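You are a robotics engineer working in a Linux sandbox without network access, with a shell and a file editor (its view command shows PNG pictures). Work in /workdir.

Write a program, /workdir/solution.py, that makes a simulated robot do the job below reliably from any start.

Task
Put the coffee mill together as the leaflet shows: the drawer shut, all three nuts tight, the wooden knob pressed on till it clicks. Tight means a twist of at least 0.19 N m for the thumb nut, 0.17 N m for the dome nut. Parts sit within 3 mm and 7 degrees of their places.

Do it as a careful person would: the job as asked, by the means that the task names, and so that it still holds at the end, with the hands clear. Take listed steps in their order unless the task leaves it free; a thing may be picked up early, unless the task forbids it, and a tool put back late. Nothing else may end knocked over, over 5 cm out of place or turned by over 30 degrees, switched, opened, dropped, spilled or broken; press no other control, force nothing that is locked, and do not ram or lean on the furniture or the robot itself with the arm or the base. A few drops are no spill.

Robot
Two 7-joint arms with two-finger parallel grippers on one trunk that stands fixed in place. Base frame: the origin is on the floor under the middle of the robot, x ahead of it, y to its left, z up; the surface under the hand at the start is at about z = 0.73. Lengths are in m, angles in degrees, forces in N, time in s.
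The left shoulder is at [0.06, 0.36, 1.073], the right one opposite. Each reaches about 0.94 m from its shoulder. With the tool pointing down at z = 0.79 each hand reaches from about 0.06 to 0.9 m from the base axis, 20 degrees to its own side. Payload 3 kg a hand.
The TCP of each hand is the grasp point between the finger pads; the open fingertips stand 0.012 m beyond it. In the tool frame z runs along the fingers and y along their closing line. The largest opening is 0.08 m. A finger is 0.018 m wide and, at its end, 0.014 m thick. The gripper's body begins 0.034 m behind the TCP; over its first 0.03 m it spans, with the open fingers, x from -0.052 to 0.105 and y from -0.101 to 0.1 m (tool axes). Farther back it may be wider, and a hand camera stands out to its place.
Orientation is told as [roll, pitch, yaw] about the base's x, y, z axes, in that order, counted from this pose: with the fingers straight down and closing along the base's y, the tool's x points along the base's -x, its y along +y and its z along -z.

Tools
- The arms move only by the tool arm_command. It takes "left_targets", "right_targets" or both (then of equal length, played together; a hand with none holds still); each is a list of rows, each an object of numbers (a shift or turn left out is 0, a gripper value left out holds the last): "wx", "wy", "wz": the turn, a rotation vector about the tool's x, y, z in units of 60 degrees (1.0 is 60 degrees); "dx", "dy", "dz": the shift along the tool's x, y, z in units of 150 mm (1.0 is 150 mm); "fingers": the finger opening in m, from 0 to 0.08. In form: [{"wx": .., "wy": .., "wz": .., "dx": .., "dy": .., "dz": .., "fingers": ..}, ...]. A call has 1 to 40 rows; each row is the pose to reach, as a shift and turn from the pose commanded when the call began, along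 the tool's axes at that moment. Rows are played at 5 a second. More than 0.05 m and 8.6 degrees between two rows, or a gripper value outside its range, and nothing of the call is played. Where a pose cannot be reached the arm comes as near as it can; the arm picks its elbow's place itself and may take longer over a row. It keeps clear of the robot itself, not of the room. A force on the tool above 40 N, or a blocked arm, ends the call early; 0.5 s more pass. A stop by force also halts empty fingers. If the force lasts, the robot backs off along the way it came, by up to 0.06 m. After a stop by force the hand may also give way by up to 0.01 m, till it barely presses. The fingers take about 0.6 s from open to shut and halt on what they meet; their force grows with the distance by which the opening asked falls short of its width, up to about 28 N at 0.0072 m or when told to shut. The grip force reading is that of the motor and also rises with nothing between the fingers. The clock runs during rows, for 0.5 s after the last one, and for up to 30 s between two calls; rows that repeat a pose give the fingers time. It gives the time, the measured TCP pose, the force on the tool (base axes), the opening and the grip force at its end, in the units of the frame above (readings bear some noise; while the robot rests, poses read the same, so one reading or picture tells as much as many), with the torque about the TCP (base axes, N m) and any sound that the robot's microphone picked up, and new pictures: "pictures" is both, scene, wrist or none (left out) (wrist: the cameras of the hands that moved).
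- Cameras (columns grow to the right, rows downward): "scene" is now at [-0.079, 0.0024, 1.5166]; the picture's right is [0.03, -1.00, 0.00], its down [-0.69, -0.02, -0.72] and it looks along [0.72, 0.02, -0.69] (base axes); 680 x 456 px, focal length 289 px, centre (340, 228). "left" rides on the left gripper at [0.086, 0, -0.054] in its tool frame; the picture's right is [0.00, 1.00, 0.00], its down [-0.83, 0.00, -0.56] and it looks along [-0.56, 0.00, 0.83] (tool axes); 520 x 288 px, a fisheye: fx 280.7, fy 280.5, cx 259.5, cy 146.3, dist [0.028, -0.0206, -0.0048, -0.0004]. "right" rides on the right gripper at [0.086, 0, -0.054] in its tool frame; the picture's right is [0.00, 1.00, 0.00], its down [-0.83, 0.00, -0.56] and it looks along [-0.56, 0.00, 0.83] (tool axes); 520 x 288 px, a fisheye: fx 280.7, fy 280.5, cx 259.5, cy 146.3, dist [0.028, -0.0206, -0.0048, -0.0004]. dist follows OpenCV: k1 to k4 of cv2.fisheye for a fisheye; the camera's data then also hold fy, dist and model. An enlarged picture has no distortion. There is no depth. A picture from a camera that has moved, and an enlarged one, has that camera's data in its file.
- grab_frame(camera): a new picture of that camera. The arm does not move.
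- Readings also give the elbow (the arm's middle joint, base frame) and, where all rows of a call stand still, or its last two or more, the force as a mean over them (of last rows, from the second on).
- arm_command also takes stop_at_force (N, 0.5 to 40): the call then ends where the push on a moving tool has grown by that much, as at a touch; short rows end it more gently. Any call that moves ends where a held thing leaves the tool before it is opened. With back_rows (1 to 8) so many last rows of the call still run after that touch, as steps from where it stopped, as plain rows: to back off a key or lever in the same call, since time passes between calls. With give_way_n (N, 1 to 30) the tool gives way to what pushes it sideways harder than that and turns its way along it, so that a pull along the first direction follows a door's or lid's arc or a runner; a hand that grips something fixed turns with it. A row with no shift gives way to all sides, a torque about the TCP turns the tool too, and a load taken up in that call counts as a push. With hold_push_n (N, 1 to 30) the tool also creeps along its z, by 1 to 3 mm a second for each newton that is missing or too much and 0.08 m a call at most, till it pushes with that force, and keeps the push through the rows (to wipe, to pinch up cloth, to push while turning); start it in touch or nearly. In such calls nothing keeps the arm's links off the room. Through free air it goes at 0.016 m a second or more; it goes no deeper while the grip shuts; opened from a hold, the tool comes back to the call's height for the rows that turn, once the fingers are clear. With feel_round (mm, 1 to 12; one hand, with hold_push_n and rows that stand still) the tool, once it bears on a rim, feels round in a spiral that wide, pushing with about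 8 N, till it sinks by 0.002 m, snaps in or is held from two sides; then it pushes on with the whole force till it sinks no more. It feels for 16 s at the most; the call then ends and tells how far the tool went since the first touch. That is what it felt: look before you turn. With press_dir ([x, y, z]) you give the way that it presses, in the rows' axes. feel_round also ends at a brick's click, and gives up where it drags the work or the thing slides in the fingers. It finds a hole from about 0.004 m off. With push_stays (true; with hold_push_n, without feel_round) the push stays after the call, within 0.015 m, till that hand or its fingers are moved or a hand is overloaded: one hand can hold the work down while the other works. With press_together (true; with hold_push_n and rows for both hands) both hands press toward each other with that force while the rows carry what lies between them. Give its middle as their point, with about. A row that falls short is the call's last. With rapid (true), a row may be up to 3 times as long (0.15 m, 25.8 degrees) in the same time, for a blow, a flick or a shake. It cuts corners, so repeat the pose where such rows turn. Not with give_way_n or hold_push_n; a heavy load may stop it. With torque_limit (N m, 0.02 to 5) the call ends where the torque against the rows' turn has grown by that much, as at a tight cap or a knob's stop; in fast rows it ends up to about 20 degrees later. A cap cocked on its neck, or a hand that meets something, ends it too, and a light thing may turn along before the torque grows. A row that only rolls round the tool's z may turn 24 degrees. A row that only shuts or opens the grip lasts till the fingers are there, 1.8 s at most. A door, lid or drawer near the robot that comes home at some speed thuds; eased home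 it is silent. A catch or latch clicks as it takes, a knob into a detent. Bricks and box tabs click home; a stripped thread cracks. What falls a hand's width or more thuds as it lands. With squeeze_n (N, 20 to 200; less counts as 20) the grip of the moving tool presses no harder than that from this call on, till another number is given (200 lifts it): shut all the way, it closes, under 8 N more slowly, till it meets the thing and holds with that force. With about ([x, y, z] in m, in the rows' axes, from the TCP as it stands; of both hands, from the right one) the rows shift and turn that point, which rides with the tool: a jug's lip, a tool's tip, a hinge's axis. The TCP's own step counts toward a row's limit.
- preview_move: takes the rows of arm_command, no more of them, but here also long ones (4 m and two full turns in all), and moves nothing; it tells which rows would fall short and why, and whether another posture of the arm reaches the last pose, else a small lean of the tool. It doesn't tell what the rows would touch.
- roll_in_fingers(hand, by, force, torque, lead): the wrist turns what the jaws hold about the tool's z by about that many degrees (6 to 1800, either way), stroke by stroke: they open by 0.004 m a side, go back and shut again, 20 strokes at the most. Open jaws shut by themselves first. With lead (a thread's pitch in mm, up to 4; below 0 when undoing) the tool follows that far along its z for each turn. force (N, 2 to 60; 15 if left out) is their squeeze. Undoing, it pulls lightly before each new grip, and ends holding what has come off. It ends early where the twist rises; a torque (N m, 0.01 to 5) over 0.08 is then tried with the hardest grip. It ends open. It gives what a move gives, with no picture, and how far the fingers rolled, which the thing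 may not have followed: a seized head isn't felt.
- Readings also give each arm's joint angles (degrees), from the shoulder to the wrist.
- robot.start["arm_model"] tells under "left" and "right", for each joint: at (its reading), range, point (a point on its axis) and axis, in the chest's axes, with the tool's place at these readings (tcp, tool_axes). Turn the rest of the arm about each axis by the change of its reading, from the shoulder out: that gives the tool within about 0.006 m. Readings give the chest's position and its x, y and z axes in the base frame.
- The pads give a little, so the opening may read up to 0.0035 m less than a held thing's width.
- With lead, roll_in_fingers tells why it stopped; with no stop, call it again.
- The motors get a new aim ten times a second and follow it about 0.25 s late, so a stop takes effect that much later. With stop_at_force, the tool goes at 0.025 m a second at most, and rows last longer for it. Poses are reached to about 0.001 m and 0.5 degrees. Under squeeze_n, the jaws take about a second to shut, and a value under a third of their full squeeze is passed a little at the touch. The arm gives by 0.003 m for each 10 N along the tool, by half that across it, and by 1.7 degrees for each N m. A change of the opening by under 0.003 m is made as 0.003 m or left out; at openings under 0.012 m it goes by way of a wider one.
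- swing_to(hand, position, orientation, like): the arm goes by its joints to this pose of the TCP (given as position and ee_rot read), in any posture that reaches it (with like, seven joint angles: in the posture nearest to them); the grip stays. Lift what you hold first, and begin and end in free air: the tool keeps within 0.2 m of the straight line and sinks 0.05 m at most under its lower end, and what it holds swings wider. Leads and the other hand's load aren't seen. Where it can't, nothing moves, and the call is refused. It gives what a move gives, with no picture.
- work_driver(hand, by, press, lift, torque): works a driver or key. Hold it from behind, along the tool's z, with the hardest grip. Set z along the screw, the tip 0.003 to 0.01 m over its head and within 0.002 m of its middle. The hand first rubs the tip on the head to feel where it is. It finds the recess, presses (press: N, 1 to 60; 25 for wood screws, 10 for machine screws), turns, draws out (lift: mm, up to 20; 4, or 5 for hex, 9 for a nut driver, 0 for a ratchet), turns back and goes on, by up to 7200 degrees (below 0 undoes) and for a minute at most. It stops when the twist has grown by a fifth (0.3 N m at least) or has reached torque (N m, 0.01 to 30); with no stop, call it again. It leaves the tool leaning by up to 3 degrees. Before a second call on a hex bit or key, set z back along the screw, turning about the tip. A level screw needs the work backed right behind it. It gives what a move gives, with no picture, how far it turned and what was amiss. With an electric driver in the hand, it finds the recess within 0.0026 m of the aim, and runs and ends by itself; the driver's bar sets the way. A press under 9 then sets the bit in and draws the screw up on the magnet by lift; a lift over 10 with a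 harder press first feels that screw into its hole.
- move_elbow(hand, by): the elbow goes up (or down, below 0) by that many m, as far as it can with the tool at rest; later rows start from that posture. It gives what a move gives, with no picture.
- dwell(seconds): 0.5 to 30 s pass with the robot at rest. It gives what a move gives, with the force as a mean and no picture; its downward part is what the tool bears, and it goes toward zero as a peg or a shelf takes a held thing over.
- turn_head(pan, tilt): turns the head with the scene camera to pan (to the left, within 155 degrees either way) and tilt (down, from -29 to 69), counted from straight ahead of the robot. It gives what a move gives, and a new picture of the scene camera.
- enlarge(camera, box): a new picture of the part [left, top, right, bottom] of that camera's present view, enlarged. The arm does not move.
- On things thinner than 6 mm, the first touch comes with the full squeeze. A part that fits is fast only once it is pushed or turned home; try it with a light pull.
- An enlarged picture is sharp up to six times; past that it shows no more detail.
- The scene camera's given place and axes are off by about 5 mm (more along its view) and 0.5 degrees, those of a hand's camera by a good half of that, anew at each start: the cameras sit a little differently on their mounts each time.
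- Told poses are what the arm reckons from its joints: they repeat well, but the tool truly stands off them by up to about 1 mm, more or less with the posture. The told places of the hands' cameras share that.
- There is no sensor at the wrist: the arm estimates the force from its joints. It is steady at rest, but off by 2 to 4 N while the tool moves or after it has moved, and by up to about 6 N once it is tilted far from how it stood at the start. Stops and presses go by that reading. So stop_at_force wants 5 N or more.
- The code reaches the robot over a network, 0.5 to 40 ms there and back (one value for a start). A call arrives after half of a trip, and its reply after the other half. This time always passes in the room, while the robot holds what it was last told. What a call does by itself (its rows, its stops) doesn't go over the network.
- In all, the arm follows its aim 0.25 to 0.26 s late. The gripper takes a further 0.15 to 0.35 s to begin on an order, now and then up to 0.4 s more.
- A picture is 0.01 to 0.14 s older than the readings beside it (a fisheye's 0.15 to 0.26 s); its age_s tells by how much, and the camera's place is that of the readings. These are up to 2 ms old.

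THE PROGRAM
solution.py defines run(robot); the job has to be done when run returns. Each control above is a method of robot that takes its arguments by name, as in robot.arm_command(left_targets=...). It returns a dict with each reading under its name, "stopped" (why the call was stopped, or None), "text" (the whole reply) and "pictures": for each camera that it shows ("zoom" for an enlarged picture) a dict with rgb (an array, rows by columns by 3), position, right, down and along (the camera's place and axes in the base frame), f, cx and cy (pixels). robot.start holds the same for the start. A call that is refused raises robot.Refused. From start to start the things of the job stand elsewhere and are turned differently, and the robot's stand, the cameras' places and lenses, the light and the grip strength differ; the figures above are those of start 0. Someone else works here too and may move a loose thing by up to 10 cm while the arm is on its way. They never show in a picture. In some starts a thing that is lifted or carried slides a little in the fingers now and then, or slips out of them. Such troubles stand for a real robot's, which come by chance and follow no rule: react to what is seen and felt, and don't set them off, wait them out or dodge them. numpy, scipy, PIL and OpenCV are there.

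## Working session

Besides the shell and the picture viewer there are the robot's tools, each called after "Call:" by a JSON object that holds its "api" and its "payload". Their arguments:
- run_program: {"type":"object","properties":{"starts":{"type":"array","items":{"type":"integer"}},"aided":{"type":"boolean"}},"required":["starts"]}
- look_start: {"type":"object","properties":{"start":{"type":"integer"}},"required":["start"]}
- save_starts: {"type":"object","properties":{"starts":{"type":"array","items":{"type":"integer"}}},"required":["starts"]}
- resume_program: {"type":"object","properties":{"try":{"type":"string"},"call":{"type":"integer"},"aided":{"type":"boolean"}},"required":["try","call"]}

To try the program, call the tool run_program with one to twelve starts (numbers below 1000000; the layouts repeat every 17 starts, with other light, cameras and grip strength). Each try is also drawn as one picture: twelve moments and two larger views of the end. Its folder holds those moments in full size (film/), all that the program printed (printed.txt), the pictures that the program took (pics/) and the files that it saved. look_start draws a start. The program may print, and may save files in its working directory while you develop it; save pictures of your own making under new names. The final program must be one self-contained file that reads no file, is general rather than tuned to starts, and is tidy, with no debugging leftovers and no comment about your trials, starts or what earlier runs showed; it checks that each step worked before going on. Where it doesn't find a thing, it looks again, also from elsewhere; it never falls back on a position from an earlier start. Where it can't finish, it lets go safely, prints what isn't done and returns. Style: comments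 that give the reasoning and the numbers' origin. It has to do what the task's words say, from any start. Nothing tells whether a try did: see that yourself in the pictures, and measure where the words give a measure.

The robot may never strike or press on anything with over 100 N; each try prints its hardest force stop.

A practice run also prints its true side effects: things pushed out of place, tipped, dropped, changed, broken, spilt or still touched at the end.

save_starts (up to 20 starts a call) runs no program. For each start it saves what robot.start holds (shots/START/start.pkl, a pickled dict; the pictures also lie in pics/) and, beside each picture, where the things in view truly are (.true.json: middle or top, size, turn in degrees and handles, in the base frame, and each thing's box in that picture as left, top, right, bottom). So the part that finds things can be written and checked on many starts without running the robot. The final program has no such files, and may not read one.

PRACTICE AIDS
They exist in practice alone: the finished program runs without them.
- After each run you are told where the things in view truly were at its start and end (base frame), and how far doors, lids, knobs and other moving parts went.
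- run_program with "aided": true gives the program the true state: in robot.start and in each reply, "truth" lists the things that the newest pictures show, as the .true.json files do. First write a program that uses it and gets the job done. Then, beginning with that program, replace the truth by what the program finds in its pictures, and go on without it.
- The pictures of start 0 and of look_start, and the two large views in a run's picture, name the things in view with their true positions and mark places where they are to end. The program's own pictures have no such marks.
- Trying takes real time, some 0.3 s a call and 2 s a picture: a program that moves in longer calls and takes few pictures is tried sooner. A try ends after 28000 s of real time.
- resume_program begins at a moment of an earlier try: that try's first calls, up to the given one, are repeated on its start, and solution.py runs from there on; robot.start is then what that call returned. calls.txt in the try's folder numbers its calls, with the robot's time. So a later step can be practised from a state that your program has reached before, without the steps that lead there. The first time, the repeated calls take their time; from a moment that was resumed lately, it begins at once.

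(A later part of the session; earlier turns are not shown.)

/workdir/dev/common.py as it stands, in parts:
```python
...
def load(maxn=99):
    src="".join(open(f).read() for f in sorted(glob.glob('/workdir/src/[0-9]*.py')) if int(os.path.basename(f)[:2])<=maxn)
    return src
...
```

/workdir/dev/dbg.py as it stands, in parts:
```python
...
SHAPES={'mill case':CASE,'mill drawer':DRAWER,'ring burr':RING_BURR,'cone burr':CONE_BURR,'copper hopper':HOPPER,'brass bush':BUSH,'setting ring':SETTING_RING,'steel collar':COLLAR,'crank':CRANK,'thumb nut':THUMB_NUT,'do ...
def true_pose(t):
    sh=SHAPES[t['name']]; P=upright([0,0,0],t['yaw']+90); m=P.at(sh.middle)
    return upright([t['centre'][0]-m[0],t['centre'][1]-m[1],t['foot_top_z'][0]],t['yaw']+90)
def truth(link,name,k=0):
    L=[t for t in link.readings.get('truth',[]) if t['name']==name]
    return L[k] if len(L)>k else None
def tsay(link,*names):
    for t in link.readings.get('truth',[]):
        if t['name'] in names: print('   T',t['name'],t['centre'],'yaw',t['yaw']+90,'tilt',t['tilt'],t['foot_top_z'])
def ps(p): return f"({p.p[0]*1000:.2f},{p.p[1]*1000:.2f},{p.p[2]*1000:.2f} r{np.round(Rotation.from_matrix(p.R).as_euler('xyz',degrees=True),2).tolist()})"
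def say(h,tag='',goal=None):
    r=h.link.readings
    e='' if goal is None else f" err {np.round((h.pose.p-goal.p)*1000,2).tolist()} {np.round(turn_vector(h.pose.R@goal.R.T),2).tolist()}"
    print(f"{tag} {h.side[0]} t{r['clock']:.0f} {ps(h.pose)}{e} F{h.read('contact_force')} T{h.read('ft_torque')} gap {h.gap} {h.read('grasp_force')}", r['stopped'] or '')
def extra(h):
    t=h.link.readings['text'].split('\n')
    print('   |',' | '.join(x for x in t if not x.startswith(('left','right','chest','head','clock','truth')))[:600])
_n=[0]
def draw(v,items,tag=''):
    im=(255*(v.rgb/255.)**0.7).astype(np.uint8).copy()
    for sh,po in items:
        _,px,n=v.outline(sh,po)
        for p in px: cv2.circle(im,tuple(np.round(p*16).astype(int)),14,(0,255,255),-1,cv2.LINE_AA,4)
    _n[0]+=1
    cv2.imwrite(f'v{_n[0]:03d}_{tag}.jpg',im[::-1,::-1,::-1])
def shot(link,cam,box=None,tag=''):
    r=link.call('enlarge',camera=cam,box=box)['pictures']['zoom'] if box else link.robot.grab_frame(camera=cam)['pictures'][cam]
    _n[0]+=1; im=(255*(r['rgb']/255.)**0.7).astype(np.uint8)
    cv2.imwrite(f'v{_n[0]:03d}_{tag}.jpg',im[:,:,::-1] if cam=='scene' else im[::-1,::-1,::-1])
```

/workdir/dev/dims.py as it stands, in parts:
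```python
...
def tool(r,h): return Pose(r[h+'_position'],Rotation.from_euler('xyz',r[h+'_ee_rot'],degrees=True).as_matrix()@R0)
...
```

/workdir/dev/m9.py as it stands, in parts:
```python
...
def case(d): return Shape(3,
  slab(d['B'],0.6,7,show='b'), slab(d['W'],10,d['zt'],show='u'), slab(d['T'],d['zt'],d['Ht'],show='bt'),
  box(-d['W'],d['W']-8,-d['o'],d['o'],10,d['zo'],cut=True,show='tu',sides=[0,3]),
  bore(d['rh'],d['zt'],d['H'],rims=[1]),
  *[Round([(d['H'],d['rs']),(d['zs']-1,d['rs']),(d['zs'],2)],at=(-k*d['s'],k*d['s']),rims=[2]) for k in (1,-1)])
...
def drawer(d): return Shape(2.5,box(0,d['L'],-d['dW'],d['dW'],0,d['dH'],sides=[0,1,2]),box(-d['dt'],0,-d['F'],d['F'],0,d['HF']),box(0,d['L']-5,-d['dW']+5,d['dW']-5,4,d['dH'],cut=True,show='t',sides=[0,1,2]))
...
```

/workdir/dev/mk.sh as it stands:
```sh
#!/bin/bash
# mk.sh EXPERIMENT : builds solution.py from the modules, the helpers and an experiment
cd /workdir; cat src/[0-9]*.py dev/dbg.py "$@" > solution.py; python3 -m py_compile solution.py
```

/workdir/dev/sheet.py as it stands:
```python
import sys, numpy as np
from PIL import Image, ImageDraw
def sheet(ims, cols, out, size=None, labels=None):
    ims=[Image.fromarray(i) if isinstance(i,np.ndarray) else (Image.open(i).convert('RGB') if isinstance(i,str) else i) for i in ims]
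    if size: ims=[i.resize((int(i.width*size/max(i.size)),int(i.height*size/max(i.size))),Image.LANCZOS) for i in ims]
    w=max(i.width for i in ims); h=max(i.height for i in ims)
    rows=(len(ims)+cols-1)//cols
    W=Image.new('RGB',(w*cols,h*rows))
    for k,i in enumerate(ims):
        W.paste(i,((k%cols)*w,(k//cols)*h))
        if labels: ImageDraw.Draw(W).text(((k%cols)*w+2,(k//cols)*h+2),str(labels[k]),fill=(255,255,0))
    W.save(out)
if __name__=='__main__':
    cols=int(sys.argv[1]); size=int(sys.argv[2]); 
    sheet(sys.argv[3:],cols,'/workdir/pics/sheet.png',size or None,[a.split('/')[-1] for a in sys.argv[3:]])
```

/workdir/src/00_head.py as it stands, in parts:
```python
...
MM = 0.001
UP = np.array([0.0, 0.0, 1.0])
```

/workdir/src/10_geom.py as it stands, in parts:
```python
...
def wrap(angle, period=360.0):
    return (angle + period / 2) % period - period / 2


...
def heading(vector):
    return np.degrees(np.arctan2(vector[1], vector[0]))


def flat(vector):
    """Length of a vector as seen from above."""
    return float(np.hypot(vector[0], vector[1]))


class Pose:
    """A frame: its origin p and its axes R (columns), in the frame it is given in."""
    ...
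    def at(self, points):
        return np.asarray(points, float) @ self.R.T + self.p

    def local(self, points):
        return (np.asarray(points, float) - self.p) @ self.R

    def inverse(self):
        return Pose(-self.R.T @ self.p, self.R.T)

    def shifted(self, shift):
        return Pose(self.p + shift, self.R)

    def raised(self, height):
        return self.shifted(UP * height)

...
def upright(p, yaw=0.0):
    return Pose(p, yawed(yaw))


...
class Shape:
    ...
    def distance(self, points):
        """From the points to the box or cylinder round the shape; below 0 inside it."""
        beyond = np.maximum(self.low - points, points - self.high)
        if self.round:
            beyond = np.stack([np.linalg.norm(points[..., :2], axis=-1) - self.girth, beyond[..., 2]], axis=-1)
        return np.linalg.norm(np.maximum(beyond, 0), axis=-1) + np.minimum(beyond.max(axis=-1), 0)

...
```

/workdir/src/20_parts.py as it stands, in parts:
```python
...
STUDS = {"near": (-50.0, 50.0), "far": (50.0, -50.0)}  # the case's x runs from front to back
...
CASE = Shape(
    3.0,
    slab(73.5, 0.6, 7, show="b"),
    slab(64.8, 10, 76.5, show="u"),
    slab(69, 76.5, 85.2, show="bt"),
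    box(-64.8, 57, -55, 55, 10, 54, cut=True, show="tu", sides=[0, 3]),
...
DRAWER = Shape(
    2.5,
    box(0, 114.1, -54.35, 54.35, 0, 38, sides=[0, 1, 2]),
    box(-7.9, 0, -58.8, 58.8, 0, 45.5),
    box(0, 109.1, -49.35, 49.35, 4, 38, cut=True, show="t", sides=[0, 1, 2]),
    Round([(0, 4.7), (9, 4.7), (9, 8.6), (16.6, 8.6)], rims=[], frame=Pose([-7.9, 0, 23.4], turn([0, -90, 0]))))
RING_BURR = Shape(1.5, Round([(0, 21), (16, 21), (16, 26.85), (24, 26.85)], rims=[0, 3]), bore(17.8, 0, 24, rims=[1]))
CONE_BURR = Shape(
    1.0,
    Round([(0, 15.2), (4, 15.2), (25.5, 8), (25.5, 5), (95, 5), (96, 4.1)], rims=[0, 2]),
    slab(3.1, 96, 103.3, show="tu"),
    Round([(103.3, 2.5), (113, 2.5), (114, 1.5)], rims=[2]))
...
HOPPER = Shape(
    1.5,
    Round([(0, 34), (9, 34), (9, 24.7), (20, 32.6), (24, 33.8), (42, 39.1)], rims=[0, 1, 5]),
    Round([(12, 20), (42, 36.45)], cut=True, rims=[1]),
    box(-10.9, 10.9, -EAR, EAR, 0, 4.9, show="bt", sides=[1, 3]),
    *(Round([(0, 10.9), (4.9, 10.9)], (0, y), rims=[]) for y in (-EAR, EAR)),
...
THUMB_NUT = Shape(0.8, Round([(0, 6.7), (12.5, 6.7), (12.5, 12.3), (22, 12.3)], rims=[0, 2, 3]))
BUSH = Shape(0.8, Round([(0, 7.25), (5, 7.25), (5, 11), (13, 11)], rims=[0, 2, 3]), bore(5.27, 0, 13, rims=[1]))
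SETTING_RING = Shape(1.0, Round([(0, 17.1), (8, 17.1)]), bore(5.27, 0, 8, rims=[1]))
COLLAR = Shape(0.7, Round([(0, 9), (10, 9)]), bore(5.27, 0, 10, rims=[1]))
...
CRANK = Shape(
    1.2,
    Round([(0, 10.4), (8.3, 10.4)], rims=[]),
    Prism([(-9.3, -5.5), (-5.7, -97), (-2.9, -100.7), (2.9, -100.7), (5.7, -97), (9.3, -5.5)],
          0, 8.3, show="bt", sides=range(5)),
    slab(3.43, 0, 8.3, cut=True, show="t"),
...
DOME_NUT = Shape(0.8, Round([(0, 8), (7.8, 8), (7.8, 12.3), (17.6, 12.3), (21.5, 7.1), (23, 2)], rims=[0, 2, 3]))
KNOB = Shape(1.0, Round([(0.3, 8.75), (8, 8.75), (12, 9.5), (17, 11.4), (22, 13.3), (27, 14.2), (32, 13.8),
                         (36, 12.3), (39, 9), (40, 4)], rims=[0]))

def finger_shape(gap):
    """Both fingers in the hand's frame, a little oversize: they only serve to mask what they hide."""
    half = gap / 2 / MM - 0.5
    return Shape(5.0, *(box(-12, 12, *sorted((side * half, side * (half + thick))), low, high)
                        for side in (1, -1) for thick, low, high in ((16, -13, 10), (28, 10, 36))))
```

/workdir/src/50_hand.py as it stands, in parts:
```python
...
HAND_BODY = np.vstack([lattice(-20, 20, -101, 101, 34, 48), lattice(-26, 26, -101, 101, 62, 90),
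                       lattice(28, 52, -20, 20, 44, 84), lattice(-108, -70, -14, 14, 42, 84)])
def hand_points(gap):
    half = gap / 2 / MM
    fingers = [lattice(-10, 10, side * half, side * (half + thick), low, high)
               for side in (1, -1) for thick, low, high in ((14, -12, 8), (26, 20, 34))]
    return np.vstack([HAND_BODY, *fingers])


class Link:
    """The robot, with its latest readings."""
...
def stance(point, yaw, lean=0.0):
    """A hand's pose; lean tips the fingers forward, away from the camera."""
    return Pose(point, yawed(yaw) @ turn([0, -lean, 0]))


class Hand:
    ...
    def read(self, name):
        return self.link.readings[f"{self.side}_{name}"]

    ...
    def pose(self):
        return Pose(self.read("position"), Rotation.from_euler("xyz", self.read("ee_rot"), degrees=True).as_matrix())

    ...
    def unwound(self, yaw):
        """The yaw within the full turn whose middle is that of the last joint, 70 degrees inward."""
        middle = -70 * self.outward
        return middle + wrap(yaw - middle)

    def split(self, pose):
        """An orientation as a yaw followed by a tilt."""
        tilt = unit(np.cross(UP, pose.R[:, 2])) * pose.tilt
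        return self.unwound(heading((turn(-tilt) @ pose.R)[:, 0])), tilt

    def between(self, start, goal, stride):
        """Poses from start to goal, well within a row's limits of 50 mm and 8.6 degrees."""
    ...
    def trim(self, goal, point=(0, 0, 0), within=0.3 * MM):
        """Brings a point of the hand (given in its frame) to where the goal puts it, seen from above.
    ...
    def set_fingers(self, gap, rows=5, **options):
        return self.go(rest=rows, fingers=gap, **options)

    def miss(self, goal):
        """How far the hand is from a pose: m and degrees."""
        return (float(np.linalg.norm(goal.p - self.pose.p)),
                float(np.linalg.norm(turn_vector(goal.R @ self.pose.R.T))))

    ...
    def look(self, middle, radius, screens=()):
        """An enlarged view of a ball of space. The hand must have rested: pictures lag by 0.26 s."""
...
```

Call:
{"api": "run_program", "payload": {"starts": [0], "aided": true}}

```text
start 0: the program ran to its end; ended at 130 s after 83 calls; force stops 0; side effects: none; picture: runs/012_start0/film.png
truly, at the start (base frame, m): mill case middle [0.783, -0.041, 0.78], turned -117.0 degrees; mill drawer middle [0.632, 0.194, 0.753], turned -83.0 degrees; ring burr middle [0.616, -0.068, 0.742], turned -84.0 degrees; cone burr middle [0.604, -0.199, 0.787], turned -89.0 degrees; copper hopper middle [0.818, 0.169, 0.753], turned -71.0 degrees; brass bush middle [0.634, -0.135, 0.736], turned -117.0 degrees; setting ring middle [0.693, -0.293, 0.734], turned -83.0 degrees; steel collar middle [0.605, -0.297, 0.735], turned -72.0 degrees; crank middle [0.747, -0.256, 0.743], turned -93.0 degrees; thumb nut middle [0.596, 0.309, 0.741], turned -80.0 degrees; thumb nut middle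 [0.763, 0.297, 0.741], turned -89.0 degrees; dome nut middle [0.779, -0.36, 0.741], turned -83.0 degrees; wooden knob middle [0.927, -0.17, 0.75], turned -80.0 degrees
truly, at the end (base frame, m): mill case middle [0.759, -0.075, 0.78], turned -53.0 degrees; mill drawer middle [0.689, 0.049, 0.753], turned -67.0 degrees; ring burr middle [0.613, -0.074, 0.742], turned -94.0 degrees; cone burr middle [0.604, -0.199, 0.787], turned -89.0 degrees; copper hopper middle [0.818, 0.169, 0.753], turned -71.0 degrees; brass bush middle [0.634, -0.135, 0.736], turned -117.0 degrees; setting ring middle [0.693, -0.293, 0.734], turned -83.0 degrees; steel collar middle [0.605, -0.297, 0.735], turned -72.0 degrees; crank middle [0.747, -0.256, 0.743], turned -93.0 degrees; thumb nut middle [0.596, 0.309, 0.741], turned -80.0 degrees; thumb nut middle [0.763, 0.297, 0.741], turned -89.0 degrees; dome nut middle [0.779, -0.36, 0.741], turned -83.0 degrees; wooden knob middle [0.927, -0.17, 0.75], turned -80.0 degrees
59.30,66.70,778.00 r[-0.0, -14.4, 9.2]) err [-0.47, -0.43, -0.48] [-0.0, -0.27, 0.33] F[-4.2, 1.2, -1.3] T[-0.13, -0.14, 0.01] gap 0.0046 27.8 
   T mill case [0.731, -0.057, 0.78] yaw 42.0 tilt 0 [0.73, 0.831]
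   T mill drawer [0.598, 0.021, 0.763] yaw 9.0 tilt 0 [0.74, 0.786]
-130 l t114 (589.70,71.90,778.00 r[-0.0, -14.4, 9.2]) err [0.28, 0.17, -0.48] [-0.0, -0.27, 0.33] F[-2.7, 2.0, -2.5] T[-0.13, -0.18, -0.13] gap 0.0046 28.2 
   T mill case [0.746, -0.066, 0.78] yaw 40.0 tilt 0 [0.73, 0.831]
   T mill drawer [0.629, 0.026, 0.763] yaw 9.0 tilt 0 [0.739, 0.786]
-98 l t116 (621.00,77.30,778.00 r[0.0, -14.4, 9.3]) err [-0.04, 0.68, -0.48] [-0.0, -0.27, 0.43] F[-1.6, 2.0, -1.6] T[-0.1, -0.08, -0.05] gap 0.0046 27.9 
   T mill case [0.759, -0.074, 0.78] yaw 37.0 tilt 0 [0.73, 0.831]
   T mill drawer [0.66, 0.031, 0.763] yaw 9.0 tilt 0 [0.739, 0.786]
   T mill case [0.759, -0.075, 0.78] yaw 37.0 tilt 0 [0.73, 0.831]
   T mill drawer [0.658, 0.03, 0.758] yaw 10.0 tilt 6 [0.728, 0.788]
-120 l t124 (593.60,20.70,768.70 r[0.1, -24.9, 8.9]) F[-2.1, -0.1, 1.7] T[0.0, -0.05, -0.07] gap 0.0 22.1 
   | 
   T mill case [0.759, -0.075, 0.78] yaw 37.0 tilt 0 [0.73, 0.831]
   T mill drawer [0.672, 0.038, 0.758] yaw 15.0 tilt 6 [0.728, 0.788]
-106 l t125 (606.90,21.70,770.00 r[0.0, -24.9, 9.0]) F[-2.7, 0.4, 3.9] T[-0.13, -0.06, -0.09] gap 0.0 21.6 
   | 
   T mill case [0.759, -0.075, 0.78] yaw 37.0 tilt 0 [0.73, 0.831]
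   T mill drawer [0.682, 0.047, 0.755] yaw 22.0 tilt 2 [0.729, 0.78]
-103 l t126 (609.50,21.90,770.40 r[0.0, -25.0, 8.9]) F[-2.0, -1.7, 4.8] T[-0.02, 0.06, -0.06] gap 0.0 21.6 
   | 
   T mill case [0.759, -0.075, 0.78] yaw 37.0 tilt 0 [0.73, 0.831]
   T mill drawer [0.684, 0.048, 0.754] yaw 23.0 tilt 1 [0.73, 0.778]
-101 l t126 (611.80,22.40,770.50 r[-0.1, -25.0, 8.9]) F[-3.1, -0.2, 6.0] T[-0.13, 0.07, -0.08] gap 0.0 22.0 
   | 
   T mill case [0.759, -0.075, 0.78] yaw 37.0 tilt 0 [0.73, 0.831]
   T mill drawer [0.686, 0.049, 0.753] yaw 23.0 tilt 0 [0.73, 0.776]
-99 l t127 (613.30,22.30,770.60 r[-0.1, -25.0, 8.9]) F[-3.6, -0.6, 5.9] T[-0.09, 0.07, -0.09] gap 0.0 22.1 
   | 
   T mill case [0.759, -0.075, 0.78] yaw 37.0 tilt 0 [0.73, 0.831]
   T mill drawer [0.687, 0.049, 0.753] yaw 23.0 tilt 0 [0.73, 0.776]
-97 l t128 (615.80,22.50,770.50 r[-0.1, -25.0, 8.9]) F[-4.4, -0.3, 5.7] T[-0.15, -0.09, -0.16] gap 0.0 22.1 
   | 
   T mill case [0.759, -0.075, 0.78] yaw 37.0 tilt 0 [0.73, 0.831]
   T mill drawer [0.689, 0.049, 0.753] yaw 23.0 tilt 0 [0.73, 0.776]
```

```bash
cd /workdir/runs/012_start0; head -38 printed.txt | cut -c1-190; python3 ../../dev/sheet.py 4 400 v00[13-9]*.jpg
```

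```text
cal right ring burr (615.55,-67.56,730.00 r[0.0, 0.0, 6.0]) [0.97 0.91 0.91 0.97 0.92] mount (-1.79,2.13,-0.43 r[-0.0, -0.17, -0.04])
cal right ring burr (615.69,-67.74,730.00 r[0.0, 0.0, 6.0]) [0.97 0.98 0.98] mount (-0.63,-0.13,0.31 r[-0.02, 0.11, 0.08])
cal left thumb nut (596.15,309.58,730.00 r[0.0, 0.0, 10.0]) [0.97 0.93 0.97 0.96 0.92] mount (2.72,-0.63,-6.35 r[0.14, -0.28, -0.29])
cal left mill drawer (588.44,189.06,730.00 r[0.0, 0.0, 6.63]) [0.86 0.96 0.85 0.84] mount (0.18,-0.30,1.86 r[0.1, -0.07, -0.06])
 l t65 (620.10,60.10,749.60 r[-0.0, -0.1, -0.1]) F[0.8, -1.4, -1.6] T[0.18, 0.07, -0.12] gap 0.0296 0.0 
743 l t67 (620.40,60.00,743.40 r[-0.0, -0.1, -0.1]) F[-0.2, 0.9, -0.6] T[-0.09, 0.04, 0.0] gap 0.0296 0.1 
742 l t68 (620.30,60.20,742.40 r[-0.0, -0.1, -0.1]) F[-0.4, 0.4, 0.0] T[-0.04, 0.07, 0.0] gap 0.0296 0.1 
741 l t69 (620.30,60.20,742.40 r[-0.0, -0.1, -0.1]) F[-0.8, 0.8, 1.7] T[-0.04, 0.09, 0.01] gap 0.0296 0.1 
740 l t70 (620.30,60.20,742.40 r[0.0, 0.0, -0.1]) F[-1.7, 1.3, 3.8] T[-0.03, 0.11, 0.0] gap 0.0296 0.1 
739 l t71 (620.30,60.20,742.40 r[0.0, 0.0, -0.1]) F[-2.8, 2.0, 5.9] T[-0.04, 0.13, 0.01] gap 0.0296 0.0 
738 l t72 (620.30,60.20,742.40 r[-0.0, -0.1, -0.1]) F[-3.5, 2.4, 7.9] T[-0.03, 0.13, 0.01] gap 0.0296 0.1 
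737 l t73 (620.30,60.20,742.40 r[-0.0, -0.1, -0.1]) F[-4.4, 3.0, 10.2] T[-0.02, 0.17, -0.01] gap 0.0296 0.0 
 l t74 (620.60,60.10,759.60 r[-0.0, -0.1, -0.1]) F[0.4, -0.1, -1.0] T[0.08, 0.0, -0.04] gap 0.0296 0.0 
 l t77 (620.20,60.10,742.60 r[-0.0, -0.1, -0.1]) F[1.2, 0.8, -0.1] T[-0.06, 0.25, -0.03] gap 0.0296 0.1 stopped in row 12 (left hand): the force on the tool changed by as much as was asked; 
   | stopped in row 12 (left hand): the force on the tool changed by as much as was asked; the commanded pose now lies on the row's line, as far along as the tool got
up l t78 (619.80,60.00,759.00 r[-0.0, -0.1, -0.1]) err [-0.2, 0.0, -1.0] [-0.0, -0.1, -0.1] F[0.6, -1.2, -1.3] T[0.21, 0.15, -0.1] gap 0.0296 0.1 
grip l t83 (595.10,242.30,768.30 r[0.1, -14.8, 6.8]) F[-1.7, -0.3, -0.8] T[0.03, 0.07, -0.08] gap 0.0046 27.8 
lift l t86 (595.70,241.70,797.70 r[0.3, -14.8, 6.8]) F[-1.2, 0.5, -4.2] T[0.17, -0.09, -0.24] gap 0.0046 28.0 
   T mill drawer [0.633, 0.194, 0.782] yaw 7.0 tilt 0 [0.759, 0.806]
held (589.07,188.59,759.22 r[0.19, 0.0, 6.69]) (588.74,188.87,761.15 r[-0.11, -0.18, 6.82]) [0.8635014836795252]
case (783.00,-41.00,730.00 r[0.0, 0.0, -27.0]) (783.22,-40.19,730.00 r[0.0, 0.0, -27.44]) [0.8269230769230769]
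case grip r t94 (762.30,-79.30,819.60 r[0.2, -15.0, -27.1]) F[-0.4, -1.5, 3.9] T[0.24, 0.12, 0.28] gap 0.0486 28.1 
dragged r t98 (717.00,-12.90,818.70 r[-0.4, -14.9, 10.3]) F[0.9, -0.4, -1.5] T[0.12, 0.13, 0.19] gap 0.0486 28.0 
   T mill case [0.711, 0.031, 0.781] yaw 10.0 tilt 0 [0.73, 0.833]
   T mill case [0.711, 0.03, 0.78] yaw 10.0 tilt 0 [0.73, 0.831]
case (710.41,38.23,729.94 r[0.0, 0.0, 8.87]) [0.19047619047619047]
held (526.39,9.06,741.93 r[-0.02, 0.12, 9.15]) (525.93,9.42,742.35 r[0.34, -0.37, 9.13]) [0.8187134502923976]
case (711.92,38.73,730.22 r[0.0, 0.0, 8.8]) [0.043478260869565216]
-182 l t110 (538.00,63.50,778.10 r[0.1, -14.4, 9.2]) err [-0.03, -0.27, -0.38] [0.09, -0.26, 0.35] F[-1.5, -0.6, -2.4] T[0.07, -0.02, 0.01] gap 0.0046 28.1 
   T mill case [0.721, -0.052, 0.78] yaw 43.0 tilt 0 [0.73, 0.831]
   T mill drawer [0.577, 0.018, 0.763] yaw 9.0 tilt 0 [0.74, 0.786]
-176 l t111 (543.70,64.80,778.10 r[-0.0, -14.4, 9.2]) err [-0.26, 0.11, -0.38] [-0.0, -0.27, 0.33] F[-1.2, 0.5, -1.8] T[-0.09, 0.14, -0.05] gap 0.0046 28.2 
   T mill case [0.723, -0.052, 0.78] yaw 43.0 tilt 0 [0.73, 0.831]
   T mill drawer [0.583, 0.019, 0.763] yaw 9.0 tilt 0 [0.74, 0.786]
-160 l t112 (559.30,66.70,778.00 r[-0.0, -14.4, 9.2]) err [-0.47, -0.43, -0.48] [-0.0, -0.27, 0.33] F[-4.2, 1.2, -1.3] T[-0.13, -0.14, 0.01] gap 0.0046 27.8 
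   T mill case [0.731, -0.057, 0.78] yaw 42.0 tilt 0 [0.73, 0.831]
   T mill drawer [0.598, 0.021, 0.763] yaw 9.0 tilt 0 [0.74, 0.786]
-130 l t114 (589.70,71.90,778.00 r[-0.0, -14.4, 9.2]) err [0.28, 0.17, -0.48] [-0.0, -0.27, 0.33] F[-2.7, 2.0, -2.5] T[-0.13, -0.18, -0.13] gap 0.0046 28.2 
```

View /workdir/pics/sheet.png

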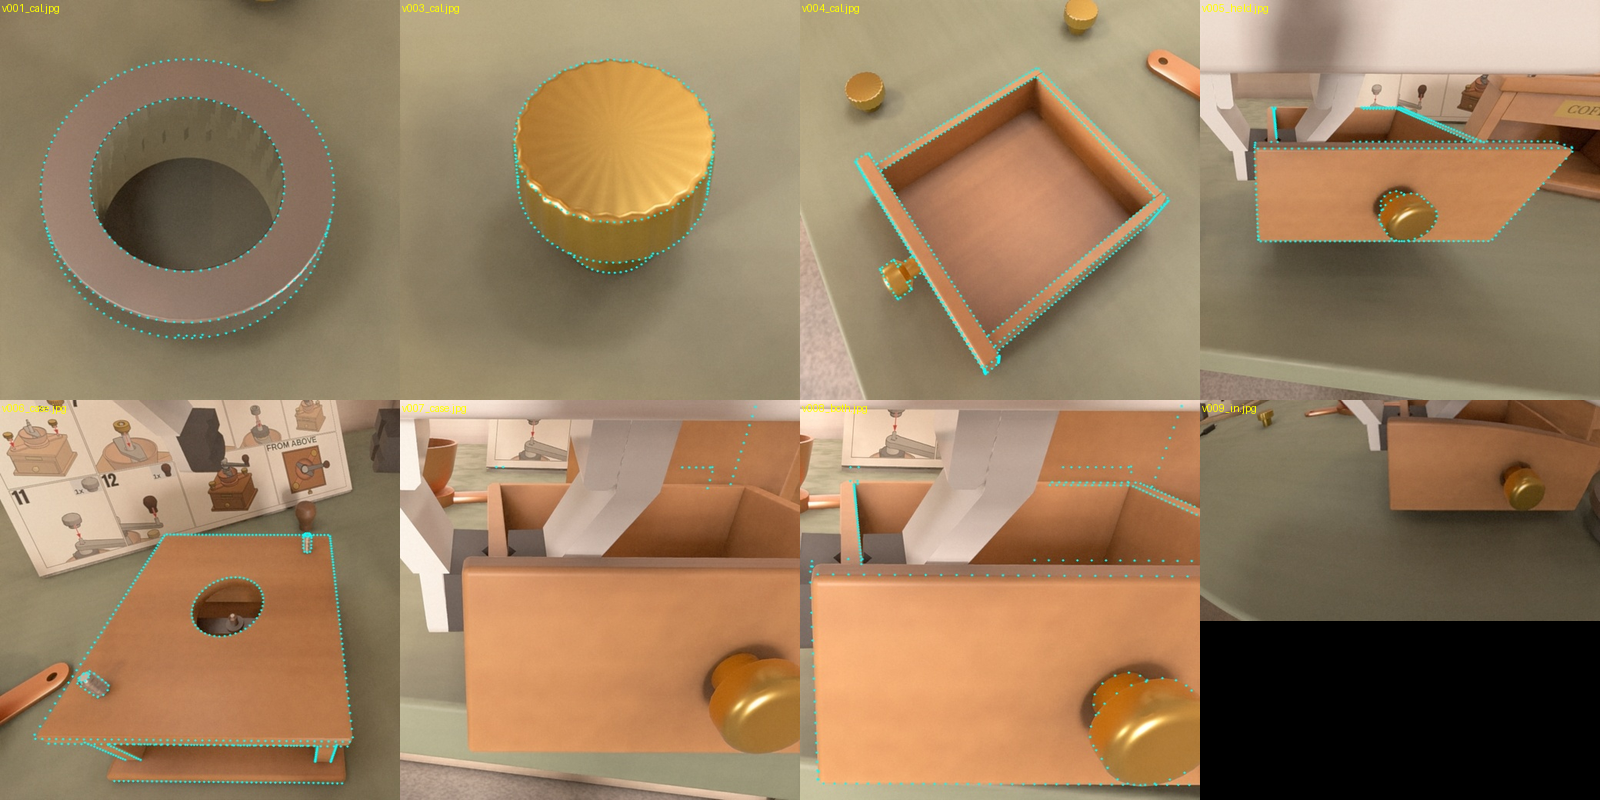

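```bash
cd /workdir/src; cat > 60_bench.py <<'E'


# ------------------------------------------------------------------ the bench

TABLE = 0.73
TABLE_FRONT = 0.53  # x of its edge
# An upright hand reaches 0.80 m from under its shoulder; what counts is the wrist, 0.19 m up the tool.
REACH, WRIST = 0.775, 0.19


class Trouble(Exception):
    """A step that cannot be finished."""


class Part:
    """grip: the TCP's place in its frame (mm); width: between the pads there (mm).

    across: the yaws in its frame at which a hand can take it (None if any).
    """

    def __init__(self, name, shape, grip, width, across=None):
        self.name, self.shape, self.across = name, shape, across
        self.grip, self.width = np.array(grip) * MM, width * MM
        self.pose = None
        self.held = self.fitted = False

    @property
    def middle(self):
        return self.pose.at(self.shape.middle)

    @property
    def top(self):
        return float(self.pose.at(self.shape.hull)[:, 2].max())


def reaches(hand, pose, slack=0.0):
    wrist = pose.at(UP * WRIST)
    # The wall at the table's right end stops the forearm if the wrist goes past y = -0.45.
    return (flat(wrist - hand.shoulder) < REACH + slack and wrist[1] > -0.45
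            and abs(wrap(hand.split(pose)[0] + 70 * hand.outward)) <= 150)


class Bench:
    """Where the parts are, and how much room they leave."""

    def __init__(self):
        # The fingertips end 12 mm under the TCP: 1.5 mm over the table, or 1 mm over a shoulder.
        self.case = Part("case", CASE, (0, -44.5, 89), 49, across=[0])
        self.drawer = Part("drawer", DRAWER, (14, 51.85, 38), 5, across=[0])
        self.ring_burr = Part("ring burr", RING_BURR, (0, 0, 29.5), 53.7)
        self.cone_burr = Part("cone burr", CONE_BURR, (0, 0, 88), 10)
        self.hopper = Part("hopper", HOPPER, (0, 0, 50), 30.4, across=[0, 180])
        self.thumb_nuts = [Part("thumb nut", THUMB_NUT, (0, 0, 23), 24.8) for _ in STUDS]
        self.bush = Part("brass bush", BUSH, (0, 0, 18.5), 22)
        self.setting_ring = Part("setting ring", SETTING_RING, (0, 0, 13.5), 34)
        self.collar = Part("steel collar", COLLAR, (0, 0, 13.5), 18)
        self.crank = Part("crank", CRANK, (0, -22, 13.5), 17.6, across=[0, 180])
        self.dome_nut = Part("dome nut", DOME_NUT, (0, 0, 17), 24.4)
        self.knob = Part("wooden knob", KNOB, (0, 0, 30), 28.2)
        self.parts = [self.case, self.drawer, self.ring_burr, self.cone_burr, self.hopper, *self.thumb_nuts,
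                      self.bush, self.setting_ring, self.collar, self.crank, self.dome_nut, self.knob]

    def standing(self, skip=()):
        return [part for part in self.parts if part.pose and not part.held and part not in skip]

    def screens(self, skip=()):
        return [(part.shape, part.pose) for part in self.standing(skip)]

    def room(self, points, skip=()):
        """The least distance from the points to a part."""
        return min((float(part.shape.distance(part.pose.local(points)).min()) for part in self.standing(skip)),
                   default=1.0)

    def hand_room(self, hand, poses, gap, skip=()):
        """The least room round a hand and its load at these poses."""
        points = hand_points(gap)
        if hand.load:
            points = np.vstack([points, hand.load[1].at(hand.load[0].hull)])
        over_table = min(pose.at(HAND_BODY)[:, 2].min() for pose in poses) - TABLE
        return min(over_table, self.room(np.vstack([pose.at(points) for pose in poses]), skip))

    def travel(self, hand, goal, rest=0, fingers=None):
        """Up, across and down, no higher than it takes to pass 15 mm clear of everything."""
        gap = max(hand.gap, fingers or 0)
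        for level in max(hand.aim.p[2], goal.p[2]) + np.arange(0, 0.25, 0.015):
            start, end = (pose.raised(level - pose.p[2]) for pose in (hand.aim, goal))
            if self.hand_room(hand, [start, *hand.between(start, end, 20 * MM)], gap) > 15 * MM:
                break
        if start.p[2] > hand.aim.p[2] + MM and not hand.go(start):
            raise Trouble("a hand met something on its way up")
        if not hand.go(end, goal, rest=rest, fingers=fingers) or hand.miss(goal)[0] > 6 * MM:
            raise Trouble("a hand did not get where it was sent")

    def park(self, hand):
        self.travel(hand, stance([0.48, 0.33 * hand.outward, 1.0], 0))
E
cat > 70_handling.py <<'E'


# ------------------------------------------------------- measuring and taking

LOOK_REST = 4  # rows at rest before a picture: the arm lags by 0.26 s, and so does the camera
SURE = 0.55  # share of a part's edges that must show for it to count as found
MOUNT_SPREAD = (3, 3, 4, 0.4, 0.4, 0.4)


class Handler:
    def __init__(self, robot):
        self.link = Link(robot)
        self.left, self.right = Hand(self.link, "left"), Hand(self.link, "right")
        self.bench = Bench()

    def sight(self, hand, part, margin=6 * MM):
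        return hand.look(part.middle, part.shape.radius + margin, self.bench.screens([part]))

    def hover(self, hand, point, least):
        """The lowest level, from `least` up, at which the hand can turn right round over a point."""
        for level in least + np.arange(0, 0.2, 0.005):
            poses = [stance([*point[:2], level], yaw) for yaw in range(0, 360, 20)]
            if self.bench.hand_room(hand, poses, hand.gap) > 12 * MM:
                break
        return level

    def calibrate(self, hand, part):
        """Finds how the camera sits on its mount, from views of one part from all round, near and far."""
        views = []
        level = self.hover(hand, part.middle, part.top + 25 * MM)
        for yaw, back, aside, up in ((-60, 0, 0, 0), (30, 25, 30, 0), (120, 0, 0, 0), (200, 25, -30, 0), (70, 30, 0, 80)):
            turned = stance([*part.middle[:2], level + up * MM], -yaw * hand.outward)
            self.bench.travel(hand, turned @ Pose([back * MM, aside * MM, 0]), rest=LOOK_REST)
            views.append(self.sight(hand, part, 12 * MM))
        spread = (8, 8, 0, 0.1, 0.1, 0 if part.shape.round else 3)
        fit = fit_shape(views, part.shape, part.pose, spread, 6, MOUNT_SPREAD)
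        if min(fit.support) < SURE:
            raise Trouble(f"the {part.name} did not stay in sight")
        part.pose, hand.eye = upright(fit.pose.p, fit.pose.yaw), hand.eye @ fit.mount

    def measure(self, hand, part, stations, fingers=None, reach=4):
        """Fits a part that stands level to views from these stations. Tells whether it was there."""
        views = []
        for station in stations:
            self.bench.travel(hand, station, rest=LOOK_REST, fingers=fingers)
            views.append(self.sight(hand, part))
        spread = (reach, reach, 0.5, 0, 0, 0 if part.shape in TURNED else reach)
        fit = fit_shape(views, part.shape, part.pose, spread, reach)
        if min(fit.support) > SURE:
            part.pose = fit.pose
        return min(fit.support) > SURE

    def both_sides(self, hand, point, level, yaw):
        """Two stations over a point, half a turn apart, where the camera's errors cancel; the last at yaw."""
        yaw, middle = hand.unwound(yaw), -70 * hand.outward
        other = np.clip(yaw - 180 * np.sign(yaw - middle + 0.1), middle - 145, middle + 145)
        return [stance([*point[:2], level], angle) for angle in (other, yaw)]

    def grips(self, hand, part, leans):
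        """The hand's poses on a part, the roomiest first."""
        opening, found = opening_for(part), []
        radial = heading(part.pose.p - hand.shoulder)
        yaws = radial + np.arange(0, 360, 15) if part.across is None else part.pose.yaw + np.array(part.across)
        for lean in leans:
            for yaw in yaws:
                grip = stance(part.pose.at(part.grip), yaw, lean)
                # Leaning, a corner of the fingertip hangs lower than its end did.
                grip = grip.raised(max(0, TABLE + 1.5 * MM - grip.at(hand_points(0))[:, 2].min()))
                if reaches(hand, grip):
                    room = self.bench.hand_room(hand, [grip, grip.raised(30 * MM)], opening, [part])
                    strain = abs(wrap(yaw + 25 * hand.outward)) * 0.02 * MM + abs(lean) * 0.1 * MM
                    found.append((min(room, 15 * MM) - strain, room, grip))
        return [grip for _, room, grip in sorted(found, key=lambda row: -row[0]) if room > 4 * MM]

    def in_hand(self, hand, part, reach=3):
        """Where the camera sees the held part, in the hand's frame; None if it is not there."""
        shape, held = hand.load
        view = hand.look((hand.pose @ held).at(shape.middle), shape.radius + 4 * MM, self.bench.screens())
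        view.camera, view.screens = hand.eye, [(other, hand.pose.inverse() @ pose) for other, pose in view.screens]
        fit = fit_shape([view], shape, held, (1, 1, 1, 2, 2, 0 if shape in TURNED else 2), reach)
        return fit.pose if fit.support[0] > SURE else None

    def take(self, hand, part, leans=(0,)):
        """Measures a part, grips it and lifts it 15 mm."""
        opening = opening_for(part)
        grip = self.grips(hand, part, leans)[0]
        if grip.tilt < 1:
            level = self.hover(hand, part.middle, part.top + 30 * MM)
            stations = self.both_sides(hand, part.middle, level, grip.yaw)
        else:
            stations = [grip.raised(part.top + 70 * MM - grip.p[2])]
        before = part.pose
        if not self.measure(hand, part, stations, opening):
            raise Trouble("not there")
        grip = part.pose @ before.inverse() @ grip
        near = grip.raised(part.top + 20 * MM - grip.p[2])
        self.bench.travel(hand, near, rest=LOOK_REST)
        check = fit_shape([self.sight(hand, part)], part.shape, part.pose, (2, 2, 0, 0, 0, 0), 2)
        if check.support[0] < SURE:
            raise Trouble("gone")
        hand.go(grip, stride=5 * MM, stop_at_force=8)
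        hand.trim(grip)
        hand.set_fingers(0.0, 6)
        held = hand.pose.inverse() @ part.pose
        # The jaws draw the part to their middle.
        held = held.shifted([0, -held.at(part.grip)[1], 0])
        part.held, hand.load = True, (part.shape, held)
        hand.go(grip.raised(15 * MM), stride=8 * MM, rest=LOOK_REST)
        hand.seen = self.in_hand(hand, part)

    def let_go(self, hand, part, opening=None):
        part.pose, part.held, hand.load = hand.pose @ hand.load[1], False, None
        hand.set_fingers(opening or opening_for(part), 4)


def opening_for(part):
    return min(0.08, part.width + {HOPPER: 6, CASE: 11}.get(part.shape, 16) * MM)
E
cat >> 20_parts.py <<'E'
E
python3 - <<'E'
s=open('20_parts.py').read()
s=s.replace('''

def finger_shape''','''
TURNED = (RING_BURR, THUMB_NUT, BUSH, SETTING_RING, COLLAR, DOME_NUT, KNOB)  # the same from all sides


def finger_shape''',1)
open('20_parts.py','w').write(s)
E
cat >> /workdir/dev/dbg.py <<'E'
NAMES={id(v):k.split()[-1] if k.split()[-1] not in('burr','nut') else k.split()[0] for k,v in SHAPES.items()}
TRUE={'case':'mill case','drawer':'mill drawer','hopper':'copper hopper'}
_fit=fit_shape; VERB=[1]; _saved=[]
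def fit_shape(views,shape,pose,spread,reach,mount_spread=(0,)*6):
    f=_fit(views,shape,pose,spread,reach,mount_spread)
    if VERB[0]:
        nm=NAMES.get(id(shape),'?')
        d=(f.pose.p-pose.p)*1000
        print(f"  fit[{_n[0]+1}] {nm} {ps(f.pose)} d{np.round(d,2).tolist()} sup{np.round(f.support,2).tolist()}"+(f" mount {ps(f.mount)}" if any(mount_spread) else ''))
        v=views[-1]; c=v.camera; v.camera=c@f.mount; draw(v,[(shape,f.pose)],nm); v.camera=c
    return f
_go=Hand.go
def go(self,*a,**k):
    r=_go(self,*a,**k)
    if not r: say(self,'  STOP')
    return r
Hand.go=go
def from_truth(job):
    seen={}
    for p in job.bench.parts:
        nm=TRUE.get(p.name,p.name); k=seen.get(nm,0); seen[nm]=k+1
        t=truth(job.link,nm,k)
        if t: p.pose=true_pose(t)
def pk(p): return None if p is None else (p.p,p.R)
def upk(t): return None if t is None else Pose(*t)
def save_state(job,tag):
    st=dict(parts=[(pk(p.pose),p.held,p.fitted) for p in job.bench.parts],hands=[(pk(h.eye),pk(h.aim),h.load and (NAMES[id(h.load[0])],pk(h.load[1])),pk(getattr(h,'seen',None)),h.lens) for h in (job.left,job.right)],calls=CALLS[0])
    pickle.dump(st,open(f'state_{tag}.pkl','wb')); print('== state',tag,'call',CALLS[0],'t',job.link.readings['clock'])
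CALLS=[0]; _call=Link.call
def call(self,name,**k):
    CALLS[0]+=1; return _call(self,name,**k)
Link.call=call
def load_state(robot,cls,path):
    st=pickle.load(open(path,'rb')); CALLS[0]=st['calls']
    robot.start=dict(robot.start); pics={}
    for s,h in zip(('left','right'),st['hands']): pics[s]=h[4]
    robot.start['pictures']=pics
    job=cls(robot)
    for p,(a,b,c) in zip(job.bench.parts,st['parts']): p.pose,p.held,p.fitted=upk(a),b,c
    for h,(e,a,l,s,_) in zip((job.left,job.right),st['hands']):
        h.eye,h.aim,h.seen=upk(e),upk(a),upk(s); h.load=l and ([v for v in SHAPES.values() if NAMES[id(v)]==l[0]][0],upk(l[1]))
    return job
E
cat > /workdir/dev/x4.py <<'E'
def run(robot):
    J=Handler(robot); B=J.bench; L,R=J.left,J.right; link=J.link; from_truth(J)
    J.calibrate(L,B.drawer); J.take(L,B.drawer,(15,)); print('held',ps(L.load[1])); L.load=(DRAWER,L.seen)
    B.travel(L,L.aim.shifted([0,.12,.03]))
    J.calibrate(R,B.ring_burr)
    C=B.case.pose; g=C@stance(B.case.grip,0,15)
    J.measure(R,B.case,[g.raised(.09)],0.06); C=B.case.pose; g=C@stance(B.case.grip,0,15)
    R.go(g.raised(.02)); R.go(g,stride=5*MM,stop_at_force=8); R.set_fingers(0.0,6)
    C2=upright([0.70,0.04,TABLE],-15)
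    R.go(C2@C.inverse()@g,stride=8*MM); R.set_fingers(0.06,4); R.go(R.aim.raised(.04)); B.case.pose=C2
    J.calibrate(R,B.case); B.park(R)
    save_state(J,'case')
    held=L.load[1]
    def hand_at(x,up=0): return (B.case.pose@Pose([x*MM,0,(12.5+up)*MM]))@held.inverse()
    J.measure(L,B.case,[hand_at(-60,130),hand_at(-110,110)])
    B.travel(L,hand_at(-200),rest=4); held=J.in_hand(L,B.drawer); L.load=(DRAWER,held)
    L.go(hand_at(-183),rest=2); L.trim(hand_at(-183),held.at([.114,0,0]))
    for x in (-176,-160,-130,-98):
        L.go(hand_at(x),stride=4*MM,stop_at_force=8); say(L,str(x),hand_at(x)); tsay(link,'mill case','mill drawer')
    L.go(hand_at(-98,-2.5)); J.let_go(L,B.drawer); L.go(L.aim@Pose([0,0,.05])); tsay(link,'mill case','mill drawer')
    C=B.case.pose; push=lambda x:C@stance([x*MM,0,38*MM],0,25)
    L.go(push(-150).raised(.05),push(-150),fingers=0.0,rest=2)
    for x in (-120,-106,-104,-102,-100,-98): L.go(push(x),stride=4*MM,stop_at_force=8); say(L,str(x)); extra(L); tsay(link,'mill case','mill drawer')
    L.go(push(-130),push(-130).raised(.06),rest=4); B.drawer.pose=C@Pose([-.065,0,.01])
    v=L.look(C.at([-.06,0,.04]),.09,B.screens()); f=fit_shape([v],CASE,C,(3,3,0,0,0,2),3); B.case.pose=f.pose; v.screens=[(CASE,f.pose)]; d=fit_shape([v],DRAWER,f.pose@Pose([-.065,0,.01]),(3,1,1,0,0,1),3); print(ps(f.pose.inverse()@d.pose))
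    B.park(L)
    save_state(J,'drawer')
    J.take(R,B.ring_burr); print('held',ps(R.load[1]),R.gap)
    J.measure(R,B.case,J.both_sides(R,B.case.pose.p,TABLE+.17,30))
    C=B.case.pose; goal=stance(C.at([0,0,.07]),30)@upright(R.load[1].p).inverse()
    R.go(goal.raised(.019),rest=4); J.in_hand(R,B.ring_burr); R.trim(goal.raised(.019)); R.go(goal.raised(-.002),stride=3*MM,stop_at_force=6); say(R,'ring',goal); J.let_go(R,B.ring_burr); R.go(R.aim.raised(.04),rest=4); tsay(link,'mill case','ring burr')
    v=J.sight(R,B.ring_burr); fit_shape([v],RING_BURR,B.ring_burr.pose,(2,2,2,0,0,0),2)
    shot(link,'right',[180,100,340,260],'pin')
    save_state(J,'ring')
E
/workdir/dev/mk.sh dev/x4.py
```

```text
(no output)
```

Call:
{"api": "run_program", "payload": {"starts": [0], "aided": true}}

```text
start 0: the program crashed; ended at 151 s after 98 calls; force stops 0; side effects: none; picture: runs/013_start0/film.png
truly, at the start (base frame, m): mill case middle [0.783, -0.041, 0.78], turned -117.0 degrees; mill drawer middle [0.632, 0.194, 0.753], turned -83.0 degrees; ring burr middle [0.616, -0.068, 0.742], turned -84.0 degrees; cone burr middle [0.604, -0.199, 0.787], turned -89.0 degrees; copper hopper middle [0.818, 0.169, 0.753], turned -71.0 degrees; brass bush middle [0.634, -0.135, 0.736], turned -117.0 degrees; setting ring middle [0.693, -0.293, 0.734], turned -83.0 degrees; steel collar middle [0.605, -0.297, 0.735], turned -72.0 degrees; crank middle [0.747, -0.256, 0.743], turned -93.0 degrees; thumb nut middle [0.596, 0.309, 0.741], turned -80.0 degrees; thumb nut middle [0.763, 0.297, 0.741], turned -89.0 degrees; dome nut middle [0.779, -0.36, 0.741], turned -83.0 degrees; wooden knob middle [0.927, -0.17, 0.75], turned -80.0 degrees
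truly, at the end (base frame, m): mill case middle [0.824, 0.002, 0.78], turned -104.0 degrees; mill drawer middle [0.684, 0.038, 0.753], turned -104.0 degrees; ring burr middle [0.616, -0.068, 0.742], turned -84.0 degrees; cone burr middle [0.604, -0.199, 0.787], turned -89.0 degrees; copper hopper middle [0.818, 0.169, 0.753], turned -71.0 degrees; brass bush middle [0.634, -0.135, 0.736], turned -117.0 degrees; setting ring middle [0.693, -0.293, 0.734], turned -83.0 degrees; steel collar middle [0.605, -0.297, 0.735], turned -72.0 degrees; crank middle [0.747, -0.256, 0.743], turned -93.0 degrees; thumb nut middle [0.596, 0.309, 0.741], turned -80.0 degrees; thumb nut middle [0.763, 0.297, 0.741], turned -89.0 degrees; dome nut middle [0.779, -0.36, 0.741], turned -83.0 degrees; wooden knob middle [0.927, -0.17, 0.75], turned -80.0 degrees; black lead middle [0.656, 0.534, 0.732]; black plug middle [0.778, 0.486, 0.736], turned -90.0 degrees
[0.647, 0.054, 0.763] yaw -15.0 tilt 4 [0.736, 0.791]
   T mill case [0.784, 0.013, 0.78] yaw -15.0 tilt 0 [0.73, 0.831]
   T mill drawer [0.646, 0.055, 0.753] yaw -16.0 tilt 0 [0.73, 0.776]
-120 l t141 (585.00,71.10,768.40 r[-0.1, -25.0, -15.0]) F[-2.8, 1.0, -1.6] T[-0.17, -0.11, -0.1] gap 0.0 22.3 
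   | 
   T mill case [0.803, 0.008, 0.78] yaw -15.0 tilt 0 [0.73, 0.831]
   T mill drawer [0.664, 0.047, 0.753] yaw -15.0 tilt 0 [0.73, 0.776]
-106 l t142 (597.90,67.40,767.60 r[-0.1, -25.0, -15.0]) F[-1.2, 1.2, -1.3] T[-0.24, 0.03, -0.16] gap 0.0 21.7 
   | 
   T mill case [0.816, 0.004, 0.78] yaw -15.0 tilt 0 [0.73, 0.831]
   T mill drawer [0.677, 0.042, 0.753] yaw -15.0 tilt 0 [0.73, 0.776]
-104 l t143 (599.70,66.20,768.00 r[-0.1, -25.0, -15.0]) F[-1.1, 0.5, -1.3] T[-0.15, 0.07, -0.18] gap 0.0 21.4 
   | 
   T mill case [0.818, 0.003, 0.78] yaw -15.0 tilt 0 [0.73, 0.831]
   T mill drawer [0.679, 0.041, 0.753] yaw -15.0 tilt 0 [0.73, 0.776]
-102 l t144 (601.50,65.70,768.30 r[-0.2, -25.0, -15.0]) F[-2.6, 0.5, -2.0] T[-0.11, -0.12, -0.15] gap 0.0 21.6 
   | 
   T mill case [0.82, 0.003, 0.78] yaw -14.0 tilt 0 [0.73, 0.831]
   T mill drawer [0.68, 0.04, 0.753] yaw -14.0 tilt 0 [0.73, 0.776]
-100 l t145 (604.20,65.90,768.10 r[-0.1, -25.1, -15.0]) F[-2.7, 1.3, -0.2] T[-0.1, -0.09, -0.13] gap 0.0 21.8 
   | 
   T mill case [0.822, 0.002, 0.78] yaw -14.0 tilt 0 [0.73, 0.831]
   T mill drawer [0.682, 0.039, 0.753] yaw -14.0 tilt 0 [0.73, 0.776]
-98 l t145 (605.80,64.70,768.60 r[-0.1, -25.0, -15.0]) F[-1.9, -0.7, -1.3] T[0.08, 0.01, -0.14] gap 0.0 22.1 
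   | 
   T mill case [0.824, 0.002, 0.78] yaw -14.0 tilt 0 [0.73, 0.831]
   T mill drawer [0.684, 0.038, 0.753] yaw -14.0 tilt 0 [0.73, 0.776]
  fit[10] case (698.94,39.09,729.91 r[0.0, 0.0, -15.29]) d[-2.2, 0.06, 0.0] sup[0.35]
  fit[11] drawer (637.36,56.11,740.28 r[0.0, 0.0, -15.3]) d[1.12, -0.13, 0.38] sup[0.29]
(-63.88,0.17,10.38 r[0.0, 0.0, -0.01])
== state drawer call 98 t 151.3
Traceback (most recent call last):
  File "solution.py", line 914, in run
    J.take(R,B.ring_burr); print('held',ps(R.load[1]),R.gap)
    ~~~~~~^^^^^^^^^^^^^^^
  File "solution.py", line 780, in take
    grip = self.grips(hand, part, leans)[0]
           ~~~~~~~~~~~~~~~~~~~~~~~~~~~~~^^^
IndexError: list index out of range
```

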